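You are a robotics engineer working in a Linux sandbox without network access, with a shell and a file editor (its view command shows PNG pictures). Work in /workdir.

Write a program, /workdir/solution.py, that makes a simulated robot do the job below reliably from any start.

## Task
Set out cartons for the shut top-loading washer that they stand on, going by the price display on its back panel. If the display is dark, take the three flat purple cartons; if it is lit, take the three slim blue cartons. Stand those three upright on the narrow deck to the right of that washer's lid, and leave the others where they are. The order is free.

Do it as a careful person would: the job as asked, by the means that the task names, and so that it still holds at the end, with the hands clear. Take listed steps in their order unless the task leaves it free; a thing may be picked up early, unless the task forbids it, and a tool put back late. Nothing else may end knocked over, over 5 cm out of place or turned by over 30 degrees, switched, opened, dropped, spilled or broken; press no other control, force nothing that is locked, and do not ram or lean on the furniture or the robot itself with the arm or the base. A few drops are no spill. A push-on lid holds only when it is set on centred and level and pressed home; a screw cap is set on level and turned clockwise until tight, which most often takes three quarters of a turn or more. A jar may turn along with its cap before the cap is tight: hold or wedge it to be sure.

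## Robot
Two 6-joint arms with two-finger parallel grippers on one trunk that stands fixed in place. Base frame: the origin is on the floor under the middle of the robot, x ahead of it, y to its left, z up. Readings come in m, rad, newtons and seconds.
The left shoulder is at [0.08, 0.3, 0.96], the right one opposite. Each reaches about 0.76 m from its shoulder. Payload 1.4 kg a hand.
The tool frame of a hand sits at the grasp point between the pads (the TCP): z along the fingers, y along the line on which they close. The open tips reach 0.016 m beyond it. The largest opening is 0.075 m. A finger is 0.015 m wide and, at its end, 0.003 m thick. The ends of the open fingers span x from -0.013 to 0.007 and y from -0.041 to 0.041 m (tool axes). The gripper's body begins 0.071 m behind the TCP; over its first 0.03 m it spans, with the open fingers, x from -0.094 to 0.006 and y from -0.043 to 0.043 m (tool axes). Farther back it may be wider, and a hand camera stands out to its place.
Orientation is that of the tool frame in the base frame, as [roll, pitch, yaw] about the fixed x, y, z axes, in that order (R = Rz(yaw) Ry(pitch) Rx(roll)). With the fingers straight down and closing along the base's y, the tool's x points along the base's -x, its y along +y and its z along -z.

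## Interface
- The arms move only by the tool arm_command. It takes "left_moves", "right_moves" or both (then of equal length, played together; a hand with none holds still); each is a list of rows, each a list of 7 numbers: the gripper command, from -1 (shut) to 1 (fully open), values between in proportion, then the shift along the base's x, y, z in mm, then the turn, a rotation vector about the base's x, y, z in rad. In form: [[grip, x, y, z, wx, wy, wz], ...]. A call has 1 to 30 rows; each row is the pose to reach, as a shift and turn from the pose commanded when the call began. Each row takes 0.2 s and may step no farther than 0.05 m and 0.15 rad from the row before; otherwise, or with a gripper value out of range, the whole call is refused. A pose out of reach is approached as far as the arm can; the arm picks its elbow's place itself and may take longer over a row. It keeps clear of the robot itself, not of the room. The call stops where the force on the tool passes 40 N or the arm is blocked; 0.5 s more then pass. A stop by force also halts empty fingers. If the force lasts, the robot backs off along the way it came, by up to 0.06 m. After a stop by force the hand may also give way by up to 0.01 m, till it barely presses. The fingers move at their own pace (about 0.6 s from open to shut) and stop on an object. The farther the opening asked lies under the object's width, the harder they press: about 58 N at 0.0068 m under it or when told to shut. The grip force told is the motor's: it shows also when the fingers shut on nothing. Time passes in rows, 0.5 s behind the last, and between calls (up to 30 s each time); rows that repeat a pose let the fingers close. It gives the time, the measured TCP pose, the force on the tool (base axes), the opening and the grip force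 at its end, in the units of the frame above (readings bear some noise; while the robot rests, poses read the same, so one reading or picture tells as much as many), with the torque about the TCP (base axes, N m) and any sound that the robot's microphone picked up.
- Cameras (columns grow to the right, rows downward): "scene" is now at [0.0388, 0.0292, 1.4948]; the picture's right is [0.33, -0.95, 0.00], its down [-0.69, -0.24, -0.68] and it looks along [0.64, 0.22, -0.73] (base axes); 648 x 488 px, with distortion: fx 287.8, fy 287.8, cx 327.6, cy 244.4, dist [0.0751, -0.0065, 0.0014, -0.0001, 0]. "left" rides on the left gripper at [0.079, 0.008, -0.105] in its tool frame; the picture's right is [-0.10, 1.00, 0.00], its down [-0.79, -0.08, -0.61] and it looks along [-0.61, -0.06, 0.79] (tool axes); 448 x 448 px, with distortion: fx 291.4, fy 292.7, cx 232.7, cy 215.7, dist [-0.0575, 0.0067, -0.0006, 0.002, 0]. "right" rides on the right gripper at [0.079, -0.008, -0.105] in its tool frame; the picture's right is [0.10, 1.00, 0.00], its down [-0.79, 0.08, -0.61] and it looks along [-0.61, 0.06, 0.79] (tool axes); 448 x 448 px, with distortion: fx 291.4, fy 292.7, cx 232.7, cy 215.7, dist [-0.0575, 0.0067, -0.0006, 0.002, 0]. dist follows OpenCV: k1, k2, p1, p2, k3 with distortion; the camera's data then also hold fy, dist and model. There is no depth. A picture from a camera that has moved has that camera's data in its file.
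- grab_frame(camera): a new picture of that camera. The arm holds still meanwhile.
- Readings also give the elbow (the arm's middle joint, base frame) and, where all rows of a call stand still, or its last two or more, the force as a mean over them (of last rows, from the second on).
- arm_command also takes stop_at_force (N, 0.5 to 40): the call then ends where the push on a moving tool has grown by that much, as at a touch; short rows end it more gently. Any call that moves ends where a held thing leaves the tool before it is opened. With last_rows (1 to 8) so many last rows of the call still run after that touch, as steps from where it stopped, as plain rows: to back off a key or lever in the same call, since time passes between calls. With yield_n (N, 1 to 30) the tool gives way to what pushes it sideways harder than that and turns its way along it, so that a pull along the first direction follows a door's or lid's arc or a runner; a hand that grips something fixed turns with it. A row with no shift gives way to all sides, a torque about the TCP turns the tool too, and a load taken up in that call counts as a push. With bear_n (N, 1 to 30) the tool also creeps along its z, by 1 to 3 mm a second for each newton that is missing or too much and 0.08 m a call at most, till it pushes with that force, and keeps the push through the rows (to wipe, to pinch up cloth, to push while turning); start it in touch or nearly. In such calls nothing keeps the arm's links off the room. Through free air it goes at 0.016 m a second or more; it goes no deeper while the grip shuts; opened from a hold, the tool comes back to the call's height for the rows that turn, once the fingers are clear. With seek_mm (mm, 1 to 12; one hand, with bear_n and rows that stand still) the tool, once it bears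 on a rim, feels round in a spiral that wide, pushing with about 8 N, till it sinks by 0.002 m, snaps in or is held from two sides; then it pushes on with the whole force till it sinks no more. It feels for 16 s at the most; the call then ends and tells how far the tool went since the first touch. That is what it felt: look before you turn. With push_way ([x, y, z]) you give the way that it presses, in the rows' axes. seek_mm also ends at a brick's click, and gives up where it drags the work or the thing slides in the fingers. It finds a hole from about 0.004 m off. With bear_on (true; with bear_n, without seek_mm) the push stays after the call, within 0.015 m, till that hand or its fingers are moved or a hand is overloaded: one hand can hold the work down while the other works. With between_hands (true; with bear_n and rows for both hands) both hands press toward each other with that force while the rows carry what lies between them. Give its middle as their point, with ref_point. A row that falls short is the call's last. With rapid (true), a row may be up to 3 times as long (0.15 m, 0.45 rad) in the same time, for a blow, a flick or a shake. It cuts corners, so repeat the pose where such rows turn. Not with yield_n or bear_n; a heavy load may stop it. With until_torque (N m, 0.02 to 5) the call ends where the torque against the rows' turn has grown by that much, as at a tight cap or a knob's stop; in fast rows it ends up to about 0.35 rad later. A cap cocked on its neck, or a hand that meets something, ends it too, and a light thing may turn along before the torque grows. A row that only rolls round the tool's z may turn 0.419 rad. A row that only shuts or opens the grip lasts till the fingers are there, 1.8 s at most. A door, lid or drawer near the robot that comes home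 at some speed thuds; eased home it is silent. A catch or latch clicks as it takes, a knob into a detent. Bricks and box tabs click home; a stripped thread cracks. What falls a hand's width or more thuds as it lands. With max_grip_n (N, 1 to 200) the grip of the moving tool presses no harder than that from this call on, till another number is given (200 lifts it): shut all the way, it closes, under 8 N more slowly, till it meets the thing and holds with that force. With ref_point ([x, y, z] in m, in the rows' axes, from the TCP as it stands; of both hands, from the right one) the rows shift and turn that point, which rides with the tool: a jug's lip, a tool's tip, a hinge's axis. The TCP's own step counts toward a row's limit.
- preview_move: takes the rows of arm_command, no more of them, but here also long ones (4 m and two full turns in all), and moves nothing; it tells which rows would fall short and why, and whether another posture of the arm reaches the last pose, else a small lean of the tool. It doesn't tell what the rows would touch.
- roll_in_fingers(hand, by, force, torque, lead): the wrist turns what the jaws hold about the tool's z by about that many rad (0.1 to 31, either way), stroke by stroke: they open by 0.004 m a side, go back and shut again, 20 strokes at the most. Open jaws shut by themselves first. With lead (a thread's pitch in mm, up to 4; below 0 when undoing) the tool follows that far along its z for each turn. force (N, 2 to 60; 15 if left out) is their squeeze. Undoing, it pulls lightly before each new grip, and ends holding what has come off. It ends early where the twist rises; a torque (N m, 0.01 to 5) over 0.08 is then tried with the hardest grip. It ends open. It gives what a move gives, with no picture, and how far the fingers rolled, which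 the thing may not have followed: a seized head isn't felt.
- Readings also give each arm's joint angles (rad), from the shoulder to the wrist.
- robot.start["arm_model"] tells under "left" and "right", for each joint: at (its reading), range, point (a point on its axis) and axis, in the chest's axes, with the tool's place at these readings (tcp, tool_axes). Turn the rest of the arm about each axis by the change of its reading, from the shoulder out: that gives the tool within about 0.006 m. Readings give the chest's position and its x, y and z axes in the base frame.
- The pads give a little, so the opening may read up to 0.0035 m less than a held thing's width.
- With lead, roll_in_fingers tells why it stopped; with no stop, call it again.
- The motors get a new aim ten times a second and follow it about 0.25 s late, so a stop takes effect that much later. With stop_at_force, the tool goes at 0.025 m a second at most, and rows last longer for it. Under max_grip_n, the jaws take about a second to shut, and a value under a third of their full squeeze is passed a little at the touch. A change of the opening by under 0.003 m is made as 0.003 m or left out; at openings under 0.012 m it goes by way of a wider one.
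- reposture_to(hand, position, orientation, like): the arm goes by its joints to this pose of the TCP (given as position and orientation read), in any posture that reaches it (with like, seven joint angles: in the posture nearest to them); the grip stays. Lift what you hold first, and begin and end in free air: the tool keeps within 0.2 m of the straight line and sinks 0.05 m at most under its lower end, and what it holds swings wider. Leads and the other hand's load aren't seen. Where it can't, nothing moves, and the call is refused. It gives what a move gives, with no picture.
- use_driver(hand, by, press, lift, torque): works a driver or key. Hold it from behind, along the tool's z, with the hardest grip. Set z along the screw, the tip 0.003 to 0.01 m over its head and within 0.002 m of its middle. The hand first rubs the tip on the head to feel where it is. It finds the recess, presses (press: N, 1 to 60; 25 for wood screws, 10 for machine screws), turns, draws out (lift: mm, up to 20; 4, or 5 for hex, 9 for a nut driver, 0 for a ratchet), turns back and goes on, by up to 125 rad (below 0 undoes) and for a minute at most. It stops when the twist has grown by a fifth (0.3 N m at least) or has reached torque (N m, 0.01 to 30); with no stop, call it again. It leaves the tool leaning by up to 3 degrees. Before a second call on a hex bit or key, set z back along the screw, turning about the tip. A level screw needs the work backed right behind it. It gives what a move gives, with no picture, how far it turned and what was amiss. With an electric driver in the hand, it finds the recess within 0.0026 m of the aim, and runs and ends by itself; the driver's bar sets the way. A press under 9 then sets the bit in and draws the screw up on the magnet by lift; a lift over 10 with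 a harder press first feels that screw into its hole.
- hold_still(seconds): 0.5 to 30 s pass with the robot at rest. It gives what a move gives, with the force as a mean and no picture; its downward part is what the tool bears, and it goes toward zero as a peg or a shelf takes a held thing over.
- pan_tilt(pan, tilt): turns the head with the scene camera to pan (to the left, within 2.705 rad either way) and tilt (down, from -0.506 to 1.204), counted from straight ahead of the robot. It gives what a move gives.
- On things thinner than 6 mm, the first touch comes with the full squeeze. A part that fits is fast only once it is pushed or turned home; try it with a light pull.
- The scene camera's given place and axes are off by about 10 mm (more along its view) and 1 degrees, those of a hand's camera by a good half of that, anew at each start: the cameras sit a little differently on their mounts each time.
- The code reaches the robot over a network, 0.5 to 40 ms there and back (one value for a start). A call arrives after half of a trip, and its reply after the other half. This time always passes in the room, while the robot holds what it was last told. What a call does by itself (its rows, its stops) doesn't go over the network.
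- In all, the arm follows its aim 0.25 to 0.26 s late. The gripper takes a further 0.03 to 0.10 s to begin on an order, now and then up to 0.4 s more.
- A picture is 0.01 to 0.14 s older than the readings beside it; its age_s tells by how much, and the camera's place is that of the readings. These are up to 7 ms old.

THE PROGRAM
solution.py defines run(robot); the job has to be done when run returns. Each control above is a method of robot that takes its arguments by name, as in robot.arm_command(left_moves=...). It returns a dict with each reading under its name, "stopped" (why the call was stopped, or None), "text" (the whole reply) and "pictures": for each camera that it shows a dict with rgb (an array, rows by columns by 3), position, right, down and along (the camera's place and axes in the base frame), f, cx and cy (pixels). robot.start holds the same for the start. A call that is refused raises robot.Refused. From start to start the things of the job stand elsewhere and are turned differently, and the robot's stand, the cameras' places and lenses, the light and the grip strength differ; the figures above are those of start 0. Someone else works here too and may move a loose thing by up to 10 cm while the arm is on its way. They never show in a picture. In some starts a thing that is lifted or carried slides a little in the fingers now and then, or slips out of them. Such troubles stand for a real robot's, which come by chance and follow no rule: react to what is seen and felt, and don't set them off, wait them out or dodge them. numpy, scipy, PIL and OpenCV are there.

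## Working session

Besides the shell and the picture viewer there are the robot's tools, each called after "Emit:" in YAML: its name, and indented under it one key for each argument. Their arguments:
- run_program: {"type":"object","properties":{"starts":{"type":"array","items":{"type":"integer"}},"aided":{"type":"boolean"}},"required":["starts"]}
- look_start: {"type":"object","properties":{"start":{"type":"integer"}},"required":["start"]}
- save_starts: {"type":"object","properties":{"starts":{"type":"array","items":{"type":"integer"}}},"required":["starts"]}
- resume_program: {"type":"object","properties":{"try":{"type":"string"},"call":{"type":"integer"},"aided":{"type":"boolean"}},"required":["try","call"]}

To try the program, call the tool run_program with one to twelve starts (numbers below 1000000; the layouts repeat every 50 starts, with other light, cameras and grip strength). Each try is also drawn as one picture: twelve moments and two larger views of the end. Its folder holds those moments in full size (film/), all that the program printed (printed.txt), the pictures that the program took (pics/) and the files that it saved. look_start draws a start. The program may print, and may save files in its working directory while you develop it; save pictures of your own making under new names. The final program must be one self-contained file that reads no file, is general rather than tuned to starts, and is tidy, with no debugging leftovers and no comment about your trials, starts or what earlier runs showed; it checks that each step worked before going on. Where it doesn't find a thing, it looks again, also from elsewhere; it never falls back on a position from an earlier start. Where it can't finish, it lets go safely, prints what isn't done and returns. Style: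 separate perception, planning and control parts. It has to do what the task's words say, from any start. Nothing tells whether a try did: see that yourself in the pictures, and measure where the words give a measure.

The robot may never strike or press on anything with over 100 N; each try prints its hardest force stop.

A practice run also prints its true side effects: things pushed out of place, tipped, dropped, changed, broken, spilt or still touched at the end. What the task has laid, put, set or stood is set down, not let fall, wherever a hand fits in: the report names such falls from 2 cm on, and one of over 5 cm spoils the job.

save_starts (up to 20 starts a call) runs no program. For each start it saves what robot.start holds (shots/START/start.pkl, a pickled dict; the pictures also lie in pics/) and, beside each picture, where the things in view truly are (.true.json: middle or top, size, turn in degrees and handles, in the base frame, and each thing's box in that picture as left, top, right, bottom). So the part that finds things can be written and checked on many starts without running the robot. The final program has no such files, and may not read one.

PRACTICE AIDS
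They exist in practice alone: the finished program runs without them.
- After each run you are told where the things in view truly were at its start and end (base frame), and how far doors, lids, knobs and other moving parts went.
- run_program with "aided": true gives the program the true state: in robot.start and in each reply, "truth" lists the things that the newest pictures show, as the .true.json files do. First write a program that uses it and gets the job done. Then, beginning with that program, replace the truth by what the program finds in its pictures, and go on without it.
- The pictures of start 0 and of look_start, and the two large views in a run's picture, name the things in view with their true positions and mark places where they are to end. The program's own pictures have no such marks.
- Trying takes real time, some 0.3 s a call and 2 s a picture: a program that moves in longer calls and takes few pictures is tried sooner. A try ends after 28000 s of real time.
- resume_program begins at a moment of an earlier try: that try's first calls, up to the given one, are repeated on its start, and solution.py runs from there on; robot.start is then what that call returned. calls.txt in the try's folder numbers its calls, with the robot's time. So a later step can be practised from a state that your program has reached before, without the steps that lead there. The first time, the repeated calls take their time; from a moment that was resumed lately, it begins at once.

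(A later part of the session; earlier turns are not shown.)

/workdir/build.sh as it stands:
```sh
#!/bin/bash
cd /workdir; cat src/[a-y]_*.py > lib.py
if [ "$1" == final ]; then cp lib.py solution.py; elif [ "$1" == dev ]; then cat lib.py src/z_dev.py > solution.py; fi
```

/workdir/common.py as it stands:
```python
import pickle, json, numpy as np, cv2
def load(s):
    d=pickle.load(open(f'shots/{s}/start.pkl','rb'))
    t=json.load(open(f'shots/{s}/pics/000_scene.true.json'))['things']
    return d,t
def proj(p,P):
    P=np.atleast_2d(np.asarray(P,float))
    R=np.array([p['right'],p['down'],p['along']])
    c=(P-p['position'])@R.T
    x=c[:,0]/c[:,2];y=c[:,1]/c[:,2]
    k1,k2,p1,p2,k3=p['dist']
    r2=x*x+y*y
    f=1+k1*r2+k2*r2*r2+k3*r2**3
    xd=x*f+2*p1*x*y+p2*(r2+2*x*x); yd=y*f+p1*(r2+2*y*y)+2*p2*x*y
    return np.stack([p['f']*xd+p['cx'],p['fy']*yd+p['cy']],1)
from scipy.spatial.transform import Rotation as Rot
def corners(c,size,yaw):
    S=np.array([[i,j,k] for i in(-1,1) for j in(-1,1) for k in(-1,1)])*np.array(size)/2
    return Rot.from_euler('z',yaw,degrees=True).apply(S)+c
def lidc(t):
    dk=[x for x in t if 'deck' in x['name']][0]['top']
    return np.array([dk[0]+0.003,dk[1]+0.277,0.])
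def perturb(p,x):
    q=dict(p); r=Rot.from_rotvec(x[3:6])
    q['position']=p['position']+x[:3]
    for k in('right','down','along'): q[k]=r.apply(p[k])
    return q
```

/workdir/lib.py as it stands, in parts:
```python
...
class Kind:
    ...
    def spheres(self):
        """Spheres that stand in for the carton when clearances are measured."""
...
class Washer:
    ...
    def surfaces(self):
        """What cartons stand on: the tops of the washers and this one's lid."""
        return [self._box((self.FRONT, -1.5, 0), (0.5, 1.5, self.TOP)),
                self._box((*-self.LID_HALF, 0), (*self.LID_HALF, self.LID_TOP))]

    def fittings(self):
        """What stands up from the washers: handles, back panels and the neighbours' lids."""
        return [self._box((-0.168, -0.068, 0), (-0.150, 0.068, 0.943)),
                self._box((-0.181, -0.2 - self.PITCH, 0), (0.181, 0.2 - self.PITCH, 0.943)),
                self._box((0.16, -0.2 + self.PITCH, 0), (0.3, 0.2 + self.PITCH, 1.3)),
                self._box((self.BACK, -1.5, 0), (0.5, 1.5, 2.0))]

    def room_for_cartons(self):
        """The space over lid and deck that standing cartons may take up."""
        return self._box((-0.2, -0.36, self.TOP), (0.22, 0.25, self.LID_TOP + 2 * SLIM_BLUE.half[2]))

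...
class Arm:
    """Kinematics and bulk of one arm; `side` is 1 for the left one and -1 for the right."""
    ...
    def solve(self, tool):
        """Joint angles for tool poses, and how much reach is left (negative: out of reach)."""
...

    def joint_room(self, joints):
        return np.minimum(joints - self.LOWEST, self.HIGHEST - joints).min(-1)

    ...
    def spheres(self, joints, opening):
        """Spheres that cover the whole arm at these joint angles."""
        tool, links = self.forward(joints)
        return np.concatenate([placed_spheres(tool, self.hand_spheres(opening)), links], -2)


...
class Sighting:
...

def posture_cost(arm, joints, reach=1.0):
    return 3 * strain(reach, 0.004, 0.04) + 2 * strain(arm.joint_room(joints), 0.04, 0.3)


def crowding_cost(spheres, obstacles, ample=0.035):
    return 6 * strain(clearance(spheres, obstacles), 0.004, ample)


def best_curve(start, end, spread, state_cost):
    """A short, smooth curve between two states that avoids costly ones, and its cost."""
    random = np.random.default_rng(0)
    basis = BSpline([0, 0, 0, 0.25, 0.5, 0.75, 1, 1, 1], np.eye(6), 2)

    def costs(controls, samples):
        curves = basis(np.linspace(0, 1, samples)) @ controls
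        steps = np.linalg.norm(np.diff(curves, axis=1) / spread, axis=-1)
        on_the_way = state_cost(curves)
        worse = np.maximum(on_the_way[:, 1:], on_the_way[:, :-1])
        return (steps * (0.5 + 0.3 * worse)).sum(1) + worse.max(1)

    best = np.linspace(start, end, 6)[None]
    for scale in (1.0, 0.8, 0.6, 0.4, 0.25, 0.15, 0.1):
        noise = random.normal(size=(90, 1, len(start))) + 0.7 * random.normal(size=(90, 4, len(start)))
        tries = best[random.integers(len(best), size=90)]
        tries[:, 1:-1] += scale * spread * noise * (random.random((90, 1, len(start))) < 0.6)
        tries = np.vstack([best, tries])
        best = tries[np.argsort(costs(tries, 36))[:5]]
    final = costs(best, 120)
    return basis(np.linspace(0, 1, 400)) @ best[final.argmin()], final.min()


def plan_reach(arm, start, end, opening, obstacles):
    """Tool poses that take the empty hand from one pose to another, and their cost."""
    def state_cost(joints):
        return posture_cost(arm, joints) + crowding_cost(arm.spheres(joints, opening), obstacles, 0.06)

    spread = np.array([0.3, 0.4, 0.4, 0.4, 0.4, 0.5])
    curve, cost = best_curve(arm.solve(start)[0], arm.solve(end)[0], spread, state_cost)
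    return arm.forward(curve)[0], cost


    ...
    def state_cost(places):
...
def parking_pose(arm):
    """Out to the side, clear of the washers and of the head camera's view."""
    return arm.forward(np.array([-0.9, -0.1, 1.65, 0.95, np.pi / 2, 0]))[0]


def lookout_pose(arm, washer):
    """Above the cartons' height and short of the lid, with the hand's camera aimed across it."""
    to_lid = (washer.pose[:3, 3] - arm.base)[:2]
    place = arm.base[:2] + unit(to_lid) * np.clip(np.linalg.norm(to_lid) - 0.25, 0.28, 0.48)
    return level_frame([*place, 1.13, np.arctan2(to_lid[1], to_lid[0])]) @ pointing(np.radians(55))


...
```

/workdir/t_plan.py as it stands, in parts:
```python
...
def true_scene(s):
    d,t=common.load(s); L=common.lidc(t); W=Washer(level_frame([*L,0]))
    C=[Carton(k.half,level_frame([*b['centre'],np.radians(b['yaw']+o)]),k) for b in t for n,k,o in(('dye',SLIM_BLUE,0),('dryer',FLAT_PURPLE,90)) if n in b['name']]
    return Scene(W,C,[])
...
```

Emit:
run_program:
  starts: [0,36]
  aided: true

```text
start 0: the program ran to its end; ended at 34 s after 11 calls; force stops 0; side effects: none; picture: runs/009_start0/film.png
truly, at the start (base frame, m): dye catcher box middle [0.51, 0.064, 0.984], turned 108.0 degrees; washer five deck top [0.605, -0.07, 0.908], turned -90.0 degrees; dye catcher box middle [0.587, 0.212, 0.984], turned 108.0 degrees; dye catcher box middle [0.598, 0.33, 0.984], turned -165.0 degrees; washer five lid middle [0.608, 0.207, 0.915], turned to -0.0 degrees (shut 0.0, open 99.0); washer six lid middle [0.608, -0.451, 0.915], turned to -0.0 degrees (shut 0.0, open 99.0); dryer sheet box middle [0.746, 0.33, 0.932], turned -90.0 degrees; dryer sheet box middle [0.746, 0.22, 0.932], turned -90.0 degrees
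truly, at the end (base frame, m): dye catcher box middle [0.51, 0.064, 0.984], turned 108.0 degrees; washer five deck top [0.605, -0.07, 0.908], turned -90.0 degrees; dye catcher box middle [0.587, 0.212, 0.984], turned 108.0 degrees; dye catcher box middle [0.598, 0.33, 0.984], turned -165.0 degrees
truly, parts that move: washer five lid turns from 0 (shut) to 99 (open) degrees: -0 at the start, -0 to -0 on the way, -0 at the end; washer six lid turns from 0 (shut) to 99 (open) degrees: -0 at the start, -0 to -0 on the way, -0 at the end
The display is lit: the slim blue cartons are wanted.
Not done: the arm fell short.

start 36: the program ran to its end; ended at 32 s after 11 calls; force stops 0; side effects: none; picture: runs/009_start36/film.png
truly, at the start (base frame, m): dye catcher box middle [0.556, 0.09, 0.984], turned 52.0 degrees; washer five deck top [0.655, -0.12, 0.908], turned -90.0 degrees; dye catcher box middle [0.704, 0.128, 0.984], turned -87.0 degrees; dye catcher box middle [0.58, 0.183, 0.984], turned -1.0 degrees; washer five lid middle [0.658, 0.157, 0.915], turned to -0.0 degrees (shut 0.0, open 99.0); washer six lid middle [0.658, -0.501, 0.915], turned to -0.0 degrees (shut 0.0, open 99.0)
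truly, at the end (base frame, m): dye catcher box middle [0.556, 0.09, 0.984], turned 52.0 degrees; washer five deck top [0.655, -0.12, 0.908], turned -90.0 degrees; dye catcher box middle [0.704, 0.128, 0.984], turned -87.0 degrees; dye catcher box middle [0.58, 0.183, 0.984], turned -1.0 degrees
truly, parts that move: washer five lid turns from 0 (shut) to 99 (open) degrees: -0 at the start, -0 to -0 on the way, -0 at the end; washer six lid turns from 0 (shut) to 99 (open) degrees: -0 at the start, -0 to -0 on the way, -0 at the end
The display is lit: the slim blue cartons are wanted.
Not done: the arm fell short.
```

```bash
cd /workdir && cat runs/009_start0/trace.txt; python - <<'EOF'
import pickle,numpy as np
np.set_printoptions(suppress=True,precision=3,linewidth=200)
L,_=pickle.load(open('runs/009_start0/log.pkl','rb'))
for n,k,r in L:
    if n=='arm_command':
        h=list(k)[0].split('_')[0]; print(h,len(k[h+'_moves']),np.array(k[h+'_moves'][-1]),r[h+'_position'],r[h+'_joint angles'],r['t'])
print(r['text'][:300]); print(np.array(k[h+'_moves']))
EOF
```

```text
   truth 6 [([510, 64, 984], 108, 0), ([587, 212, 984], 108, 0), ([598, 330, 984], -165, 0)]
   truth 7 [([510, 64, 984], 108, 0), ([587, 212, 984], 108, 0), ([598, 330, 984], -165, 0)]
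survey 7 [620, 204, 0]0 ['[523, 61, 984]111', '[600, 210, 984]107', '[613, 328, 984]-166'] 6 margins []
  look 9 OK [ 7.2 -0.2 -0.3] [0.3 1.1 0.6] 171/185 107/108 105/106 108/135 19/27 3/14 21/25 [[0, -2, -5], [1, -2, 1], [0, -2, -2]]
left 9 [  1.  -20.   -0.  112.8  -0.   -0.    0. ] [0.285, 0.2997, 0.9932] [0.007, -0.003, 0.0, 1.778, 1.375, 1.578, -0.003] 3.5
left 15 [  1.    -10.795 270.966  70.672   0.278  -0.598   0.877] [0.2745, 0.5676, 1.07] [-0.897, -0.112, 0.0, 1.658, 0.951, 1.567, 0.003] 7.5
right 9 [  1.  -20.    0.  113.3   0.   -0.   -0. ] [0.2852, -0.2978, 0.9945] [0.005, -0.005, 0.0, 1.773, 1.379, 1.564, -0.007] 9.8
right 12 [   1.     -11.495 -273.666   70.672   -0.29    -0.591   -0.881] [0.275, -0.5671, 1.0607] [-0.892, -0.098, 0.0, 1.672, 0.949, 1.571, -0.002] 13.1
left 13 [   1.      98.993 -325.059   61.328   -0.012    0.03    -1.07 ] [0.3742, 0.2461, 1.1286] [0.168, -0.079, 0.0, 1.36, 1.248, 1.567, 0.002] 23.5
left 14 [  1.    -98.993 325.059 -61.328   0.012  -0.03    1.07 ] [0.2751, 0.5728, 1.0725] [-0.902, -0.098, 0.0, 1.637, 0.953, 1.573, -0.002] 27.4
right 30 [  1.    177.802 561.323 118.275  -0.035  -0.266   1.451] [0.4705, -0.1305, 1.3023] [0.499, 0.386, 0.0, 0.351, 1.199, 1.859, -0.014] 33.5
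t: 33.5
left_position: [0.2751, 0.5729, 1.0725]
left_orientation: [3.14, 0.649, -2.241]
left_force: [0.2, -1.1, 0.7]
left_ft_torque: [0.0, 0.01, 0.09]
left_gripper_width: 0.0749
left_gripper_force: 0.1
left_joint angles: [-0.902, -0.098, 0.0, 1.637, 0.953, 1.573, 0.0]
left_elbow: [0.056, 0.295, 1.22
[[  1.     12.432  -4.41   -0.289  -0.018  -0.006   0.01 ]
 [  1.     37.486 -11.4    -1.012  -0.051  -0.02    0.029]
 [  1.     81.191 -18.027  -2.582  -0.105  -0.049   0.061]
 [  1.    117.641 -18.502  -4.029  -0.146  -0.077   0.087]
 [  1.    158.026 -13.77   -5.577  -0.188  -0.114   0.116]
 [  1.    195.343  -4.289  -6.722  -0.225  -0.152   0.144]
 [  1.    229.046   8.922  -7.233  -0.255  -0.192   0.171]
 [  1.    262.742  27.317  -6.79   -0.284  -0.236   0.2  ]
 [  1.    294.299  50.581  -4.701  -0.31   -0.285   0.231]
 [  1.    321.574  77.625  -0.108  -0.332  -0.334   0.264]
 [  1.    344.032 109.138   8.854  -0.351  -0.385   0.302]
 [  1.    357.187 141.497  24.216  -0.367  -0.432   0.345]
 [  1.    358.606 171.135  47.616  -0.382  -0.469   0.392]
 [  1.    355.438 198.375  75.5    -0.399  -0.5     0.438]
 [  1.    348.109 223.651 107.434  -0.418  -0.528   0.484]
 [  1.    337.489 243.746 138.297  -0.437  -0.55    0.522]
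 [  1.    323.402 260.278 168.869  -0.456  -0.567   0.556]
 [  1.    304.599 274.27  200.57   -0.478  -0.582   0.59 ]
 [  1.    282.565 284.448 230.004  -0.5    -0.594   0.62 ]
 [  1.    254.394 292.631 259.677  -0.524  -0.603   0.652]
 [  1.    225.945 303.501 281.718  -0.537  -0.61    0.7  ]
 [  1.    198.508 326.36  292.354  -0.523  -0.61    0.794]
 [  1.    189.012 355.705 284.624  -0.478  -0.599   0.899]
 [  1.    189.343 389.143 267.163  -0.415  -0.577   1.002]
 [  1.    192.804 419.988 247.331  -0.351  -0.55    1.086]
 [  1.    196.848 452.518 223.734  -0.279  -0.515   1.166]
 [  1.    198.028 483.944 198.542  -0.208  -0.471   1.241]
 [  1.    195.462 511.236 174.21   -0.147  -0.42    1.308]
 [  1.    188.803 537.961 147.017  -0.086  -0.352   1.379]
 [  1.    177.802 561.323 118.275  -0.035  -0.266   1.451]]
```

```bash
cd /workdir && python - <<'EOF'
s=open('src/d_planning.py').read()
a=s.index('def best_curve'); b=s.index('def plan_reach')
s=s[:a]+'''def best_curve(start, end, spread, state_cost):
    """A short, smooth curve between two states that avoids costly ones, and its cost."""
    random = np.random.default_rng(0)
    basis = BSpline([0, 0, 0, 0.25, 0.5, 0.75, 1, 1, 1], np.eye(6), 2)

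    def costs(controls, samples):
        curves = basis(np.linspace(0, 1, samples)) @ controls
        steps = np.linalg.norm(np.diff(curves, axis=1) / spread, axis=-1)
        on_the_way = state_cost(curves)
        worse = np.maximum(on_the_way[:, 1:], on_the_way[:, :-1])
        return (steps * (0.5 + 0.3 * worse)).sum(1) + 0.3 * samples * (steps ** 2).mean(1) + worse.max(1)

    def varied(controls, scale):
        """Copies with some control points jolted, together and each by itself, or drawn straighter."""
        count, freedoms = len(controls), len(start)
        noise = random.normal(size=(count, 1, freedoms)) + 0.7 * random.normal(size=(count, 4, freedoms))
        noise *= scale * spread * (random.random((count, 1, freedoms)) < 0.5)
        slack = (controls[:, :-2] + controls[:, 2:]) / 2 - controls[:, 1:-1]
        change = np.where(random.random((count, 1, 1)) < 0.25, slack * random.random(slack.shape), noise)
        controls[:, 1:-1] += change * (random.random((count, 4, 1)) < 0.4 + 0.5 * scale)
        return controls

    best = start + np.array([0, 1, 3, 5, 7, 8])[None, :, None] / 8 * (end - start)
    for scale in np.geomspace(1.2, 0.08, 12):
        tries = np.vstack([best, varied(best[random.integers(len(best), size=round(40 + 80 * scale))], scale)])
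        best = tries[np.argsort(costs(tries, 36))[:4]]
    final = costs(best, 120)
    return basis(np.linspace(0, 1, 400)) @ best[final.argmin()], final.min()


'''+s[b:]
s=s.replace("0.3 * samples * (steps ** 2).mean(1)","0.03 * samples * (steps ** 2).sum(1)")
s=s.replace("0.25, 0.28, 0.48)","0.25, 0.28, 0.4)")
s=s.replace('''def posture_cost(arm, joints, reach=1.0):
    return''','''def posture_cost(arm, joints, reach):
    return''')
s=s.replace('''        return posture_cost(arm, joints) + crowding_cost(arm.spheres(joints, opening), obstacles, 0.06)
''','''        return (posture_cost(arm, joints, arm.reach_left(joints))
                + crowding_cost(arm.spheres(joints, opening), obstacles, 0.06))
''')
open('src/d_planning.py','w').write(s)
s=open('src/b_models.py').read()
s=s.replace('''    def joint_room(self''','''    def reach_left(self, joints):
        a, b, bend = self.UPPER_ARM, self.FOREARM, joints[..., 2] + self.errors[2] - self.FOREARM_BEND
        return np.sign(bend) * (a + b - np.sqrt(a * a + b * b + 2 * a * b * np.cos(bend)))

    def joint_room(self''')
open('src/b_models.py','w').write(s)
EOF
./build.sh dev; export OMP_NUM_THREADS=1; python t_plan.py 0 36 7 & python - <<'EOF'
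from lib import *
import t_plan,time
for s in (0,7,36,42):
  sc=t_plan.true_scene(s); W=sc.washer
  for arm in (Arm('left',1),Arm('right',-1)):
    t=time.time(); T=lookout_pose(arm,W); r,c=plan_reach(arm,parking_pose(arm),T,.075,[*W.surfaces(),*W.fittings(),W.room_for_cartons()])
    print(s,arm.name,round(c,1),posture_cost(arm,*arm.solve(T)).round(1),np.linalg.norm(np.diff(r[:,:3,3],axis=0),axis=1).sum().round(2),r[:,2,3].max().round(2),round(time.time()-t,1))
EOF
wait
```

```text
0 left 2.3 0.0 0.35 1.13 0.6
0 right 4.1 0.1 0.63 1.13 0.6
7 left 2.4 0.1 0.38 1.14 0.6
7 right 4.3 0.1 0.64 1.13 0.6
36 left 2.6 0.0 0.41 1.13 0.6
36 right 3.9 0.1 0.59 1.13 0.5
42 left 2.3 0.0 0.35 1.13 0.6
42 right 4.1 0.1 0.63 1.13 0.5
0 L[0.61 0.21] | r d10 sk-15 p1.7 [100   0]0 q0.1 c6 h2 r5 | l d20 sk-10n p2.5 [-40   0]0 q0.0 c11 h34 r5 | l d20 sk5 p0.4 [-160    0]-90 q0.3 c4 h0 r5 18s
36 L[0.66 0.16] | r d10 sk0 p0.3 [100   0]15 q0.1 c10 h2 r6 | l d10 sk0 p0.2 [-40   0]-15 q0.1 c9 h23 r6 | l d10 sk30 p7.6 [-160    0]-75 q1.9 c10 h10 r5 14s
7 L[0.56 0.21] | l d10 sk10u p1.6 [100   0]-15 q0.1 c6 h38 r4 NO PLAN 12s
```

Emit:
run_program:
  starts: [0,36]
  aided: true

```text
start 0: the program ran to its end; ended at 196 s after 93 calls; force stops 0; side effects: none; picture: runs/010_start0/film.png
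truly, at the start (base frame, m): dye catcher box middle [0.51, 0.064, 0.984], turned 108.0 degrees; washer five deck top [0.605, -0.07, 0.908], turned -90.0 degrees; dye catcher box middle [0.587, 0.212, 0.984], turned 108.0 degrees; dye catcher box middle [0.598, 0.33, 0.984], turned -165.0 degrees; washer five lid middle [0.608, 0.207, 0.915], turned to -0.0 degrees (shut 0.0, open 99.0); washer six lid middle [0.608, -0.451, 0.915], turned to -0.0 degrees (shut 0.0, open 99.0); dryer sheet box middle [0.746, 0.33, 0.932], turned -90.0 degrees; dryer sheet box middle [0.746, 0.22, 0.932], turned -90.0 degrees
truly, at the end (base frame, m): dye catcher box middle [0.7, -0.071, 0.973], turned -2.0 degrees; dye catcher box middle [0.448, -0.064, 0.973], turned 90.0 degrees; dye catcher box middle [0.563, -0.063, 0.973], turned -179.0 degrees; washer six lid middle [0.608, -0.451, 0.915], turned to -0.0 degrees (shut 0.0, open 99.0)
truly, parts that move: washer five lid turns from 0 (shut) to 99 (open) degrees: -0 at the start, -0 to -0 on the way, -0 at the end; washer six lid turns from 0 (shut) to 99 (open) degrees: -0 at the start, -0 to -0 on the way, -0 at the end; washer five start button slides from 0 (shut) to 2 (open) mm: -0 at the start, -0 to -0 on the way, -0 at the end; washer five heavy button slides from 0 (shut) to 2 (open) mm: -0 at the start, -0 to -0 on the way, -0 at the end; washer five cold button slides from 0 (shut) to 2 (open) mm: -0 at the start, -0 to -0 on the way, -0 at the end; washer five rinse button slides from 0 (shut) to 2 (open) mm: -0 at the start, -0 to -0 on the way, -0 at the end; washer five warm button slides from 0 (shut) to 2 (open) mm: -0 at the start, -0 to -0 on the way, -0 at the end; washer five gentle button slides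 from 0 (shut) to 2 (open) mm: -0 at the start, -0 to -0 on the way, -0 at the end
The display is lit: the slim blue cartons are wanted.
Done: the three cartons stand on the deck.

start 36: the program ran to its end; ended at 137 s after 64 calls; force stops 0; side effects: none; picture: runs/010_start36/film.png
truly, at the start (base frame, m): dye catcher box middle [0.556, 0.09, 0.984], turned 52.0 degrees; washer five deck top [0.655, -0.12, 0.908], turned -90.0 degrees; dye catcher box middle [0.704, 0.128, 0.984], turned -87.0 degrees; dye catcher box middle [0.58, 0.183, 0.984], turned -1.0 degrees; washer five lid middle [0.658, 0.157, 0.915], turned to -0.0 degrees (shut 0.0, open 99.0); washer six lid middle [0.658, -0.501, 0.915], turned to -0.0 degrees (shut 0.0, open 99.0)
truly, at the end (base frame, m): dye catcher box middle [0.754, -0.12, 0.973], turned 14.0 degrees; dye catcher box middle [0.704, 0.128, 0.984], turned -87.0 degrees; dye catcher box middle [0.612, -0.116, 0.973], turned -15.0 degrees; washer six lid middle [0.658, -0.501, 0.915], turned to -0.0 degrees (shut 0.0, open 99.0)
truly, parts that move: washer five lid turns from 0 (shut) to 99 (open) degrees: -0 at the start, -0 to -0 on the way, -0 at the end; washer six lid turns from 0 (shut) to 99 (open) degrees: -0 at the start, -0 to -0 on the way, -0 at the end; washer five rinse button slides from 0 (shut) to 2 (open) mm: -0 at the start, -0 to -0 on the way, -0 at the end; washer five heavy button slides from 0 (shut) to 2 (open) mm: -0 at the start, -0 to -0 on the way, -0 at the end; washer five gentle button slides from 0 (shut) to 2 (open) mm: -0 at the start, -0 to -0 on the way, -0 at the end; washer five warm button slides from 0 (shut) to 2 (open) mm: -0 at the start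, -0 to -0 on the way, -0 at the end; washer five cold button slides from 0 (shut) to 2 (open) mm: -0 at the start, -0 to -0 on the way, -0 at the end; washer five hot button slides from 0 (shut) to 2 (open) mm: -0 at the start, -0 to -0 on the way, -0 at the end
The display is lit: the slim blue cartons are wanted.
Not done: no way was found to bring the remaining cartons to the deck.
```

```bash
cd /workdir; ls; wc -l src/*; ls runs | tail -20; cat runs/010_start0/trace.txt | head -150
```

```text
build.sh
col.py
colstat.py
common.py
dbg.py
dbg2.py
explore_base.py
fing.py
fing2.py
geo.py
geo2.py
geo3.py
handerr.py
hull.py
kin.py
lib.py
mos.py
pics
reach.py
runs
shots
solution.py
src
start0
summ.py
survey_t.py
t_hand.py
t_plan.py
t_scene.py
w
  140 src/a_geometry.py
  306 src/b_models.py
  416 src/c_perception.py
  253 src/d_planning.py
  127 src/e_control.py
  199 src/f_job.py
   54 src/z_dev.py
 1495 total
002_start1
005_start0
006_start0
007_start0
008_start21
008_start23
008_start36
008_start42
008_start49
008_start7
009_start0
009_start36
010_start0
010_start36
   truth 6 [([510, 64, 984], 108, 0), ([587, 212, 984], 108, 0), ([598, 330, 984], -165, 0)]
   truth 7 [([510, 64, 984], 108, 0), ([587, 212, 984], 108, 0), ([598, 330, 984], -165, 0)]
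survey 7 [621, 204, 0]0 ['[523, 61, 984]111', '[600, 209, 984]107', '[614, 328, 984]-166'] 6 margins []
  look 9 OK [ 7.2 -0.2 -0.3] [0.3 1.1 0.6] 173/188 107/108 105/106 101/134 19/27 3/11 21/25 [[0, -2, -5], [1, -1, 1], [0, -1, -2]]
  look 12 OK [ 10.3 -11.2  -3.1] [-2.2  0.8  3.2] 126/139 102/114 41/46 80/82 26/44 3/17 6/7 [[-1, -1, -3], [-2, 0, 3], [-1, -1, -2]]
   truth 14 [([510, 64, 984], 108, 0), ([587, 212, 984], 108, 0), ([598, 330, 984], -165, 0)]
survey 14 [621, 204, 0]0 ['[523, 61, 984]111', '[600, 210, 984]107', '[613, 328, 984]-166'] 6 margins []
MOVE right [523, 61, 984]111 dip 10 skew -15 open 0.075 way [  7.4 -68.5  12.2] cost 1.8 to deck
   truth 16 [([510, 64, 984], 108, 0), ([587, 212, 984], 108, 0), ([598, 330, 984], -165, 0)]
   truth 18 [([510, 64, 984], 108, 0), ([587, 212, 984], 108, 0), ([598, 330, 984], -165, 0)]
  look 19 OK [ 6.6 -3.1  4. ] [-0.7 -0.4  0.1] 34/49 68/92 51/62 0/0 0/0 2/17 6/35 [[-1, 1, 0], [-3, 2, 6]]
  look 23 OK [-1.2 -1.  -0.8] [0.2 0.2 0.2] 0/6 48/99 63/76 0/0 0/0 0/4 13/17 [[0, -1, -1], [-1, 2, 6]]
   truth 25 [([510, 64, 984], 108, 0), ([587, 212, 984], 108, 0), ([598, 330, 984], -165, 0)]
  fingers 26 0 -> 0.0342 [532, 41, 1024]95
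  look 28 OK [-0.3  2.7 -5.2] [0.1 0.  0.2] 10/19 70/76 26/26 0/0 3/7 5/18 42/103 held False [ 2.6 -1.9 -0.2] [ 0.4 -1.2  1.4]
  look 31 OK [-3.3  1.2  5.5] [ 1.8 -0.5  0.2] 60/60 0/0 0/0 0/0 0/0 0/0 75/104 held True [ 4.8 -1.6 -0.1] [-0.1  1.8  1.1]
  carried 31 spot [721, -73, 973]0 toolz 1013 w 0.0342
   STOP 35 84.6 stopped in row 7 (right hand): the force on the tool changed by as much as was asked; the commanded pose now l
  lower 35 20 True [693, -76, 1020]-2
   STOP 36 85.5 stopped in row 2 (right hand): the force on the tool changed by as much as was asked; the commanded pose now l
  lower 36 14 True [693, -76, 1020]-2
  fingers 37 0.06 -> 0.0602 [693, -76, 1019]-2
   truth 40 [([700, -71, 973], -2, 0), ([587, 212, 984], 108, 0), ([598, 330, 984], -165, 0)]
survey 40 [621, 204, 0]0 ['[716, -75, 973]-1', '[600, 210, 984]107', '[614, 328, 984]-166'] 6 margins [40]
MOVE left [614, 328, 984]-166 dip 20 skew -5 open 0.06 way [-65.   -9.9  23.9] cost 2.4 to deck
   truth 42 [([700, -71, 973], -2, 0), ([587, 212, 984], 108, 0), ([598, 330, 984], -165, 0)]
   truth 44 [([700, -71, 973], -2, 0), ([587, 212, 984], 108, 0), ([598, 330, 984], -165, 0)]
  look 45 OK [ 2.1 -0.5 -3.5] [-0.3  0.  -0. ] 79/90 0/0 106/106 147/187 0/0 24/36 0/0 [[1, -1, 2], [-2, 0, 1]]
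  look 50 OK [-2.  -2.4  0.3] [-0.   0.1 -0.3] 69/81 0/0 68/82 178/183 0/0 38/57 0/0 [[-1, -2, 2], [-4, 2, 2]]
   truth 51 [([700, -71, 973], -2, 0), ([587, 212, 984], 108, 0), ([598, 330, 984], -165, 0)]
  fingers 52 0 -> 0.0349 [592, 322, 1025]9
  look 54 OK [-0.1  0.5 -1.8] [ 0.  -0.  -0.3] 79/90 0/0 74/75 0/0 37/57 0/0 75/92 held True [-0.7 -1.4  0.6] [ 0.2 -1.1  1.1]
  look 56 OK [ 2.6 -4.   0.3] [ 0.7 -0.4  0.5] 105/107 0/0 0/0 17/42 0/0 0/0 70/92 held True [-0.1 -0.   0. ] [ 0.  -0.1  0. ]
  carried 56 spot [581, -73, 973]0 toolz 1013 w 0.0349
   STOP 61 133.8 stopped in row 2 (left hand): the force on the tool changed by as much as was asked; the commanded pose now li
  lower 61 19 True [560, -70, 1018]-1
   STOP 62 135.0 stopped in row 3 (left hand): the force on the tool changed by as much as was asked; the commanded pose now li
  lower 62 13 True [560, -69, 1016]-1
  fingers 63 0.06 -> 0.0598 [561, -71, 1016]-1
   truth 66 [([700, -71, 973], -2, 0), ([587, 212, 984], 108, 0), ([563, -63, 973], -179, 0)]
survey 66 [621, 204, 0]0 ['[716, -75, 973]-1', '[578, -67, 973]1', '[600, 210, 984]106'] 6 margins [40, 35]
MOVE left [600, 210, 984]106 dip 20 skew 10 open 0.075 way [-29.   59.1  23.9] cost 0.7 to deck
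   truth 68 [([700, -71, 973], -2, 0), ([587, 212, 984], 108, 0), ([563, -63, 973], -179, 0)]
   truth 70 [([700, -71, 973], -2, 0), ([587, 212, 984], 108, 0), ([563, -63, 973], -179, 0)]
  look 71 OK [0.5 8.2 1.7] [-0.3  0.6  0.1] 92/110 0/0 33/56 79/85 29/59 5/44 0/0 [[-2, 0, -3], [-1, -5, -1]]
  look 76 OK [0.3 1.5 0.9] [-0.1  0.1 -0. ] 61/69 0/0 0/0 83/83 35/49 3/32 0/0 [[-2, -1, -1]]
   truth 78 [([700, -71, 973], -2, 0), ([587, 212, 984], 108, 0), ([563, -63, 973], -179, 0)]
  fingers 79 0 -> 0.0342 [594, 228, 1023]-65
  look 81 OK [-0.4 -2.1  1.1] [ 0.2  0.2 -0.3] 66/75 0/0 0/0 23/52 0/19 0/0 81/94 held True [-0.3  0.4  2.3] [-0.8 -0.4 -0.6]
  look 83 OK [ 1.4 -1.9 -2. ] [-0.1  0.   0. ] 0/0 0/0 70/76 0/0 0/0 0/0 86/87 held True [ -1.    0.  -10.4] [0.1 3.  0.4]
  carried 83 spot [461, -73, 973]-90 toolz 1020 w 0.0342
   STOP 88 184.8 stopped in row 6 (left hand): the force on the tool changed by as much as was asked; the commanded pose now li
  lower 88 20 True [462, -48, 1023]-90
   STOP 89 185.7 stopped in row 2 (left hand): the force on the tool changed by as much as was asked; the commanded pose now li
  lower 89 11 True [463, -47, 1023]-90
  fingers 90 0.06 -> 0.0602 [463, -48, 1023]-90
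   truth 93 [([700, -71, 973], -2, 0), ([448, -64, 973], 90, 0), ([563, -63, 973], -179, 0)]
survey 93 [621, 204, 0]0 ['[716, -75, 973]-1', '[461, -69, 973]93', '[577, -67, 973]1'] 6 margins [40, 9, 35]
```

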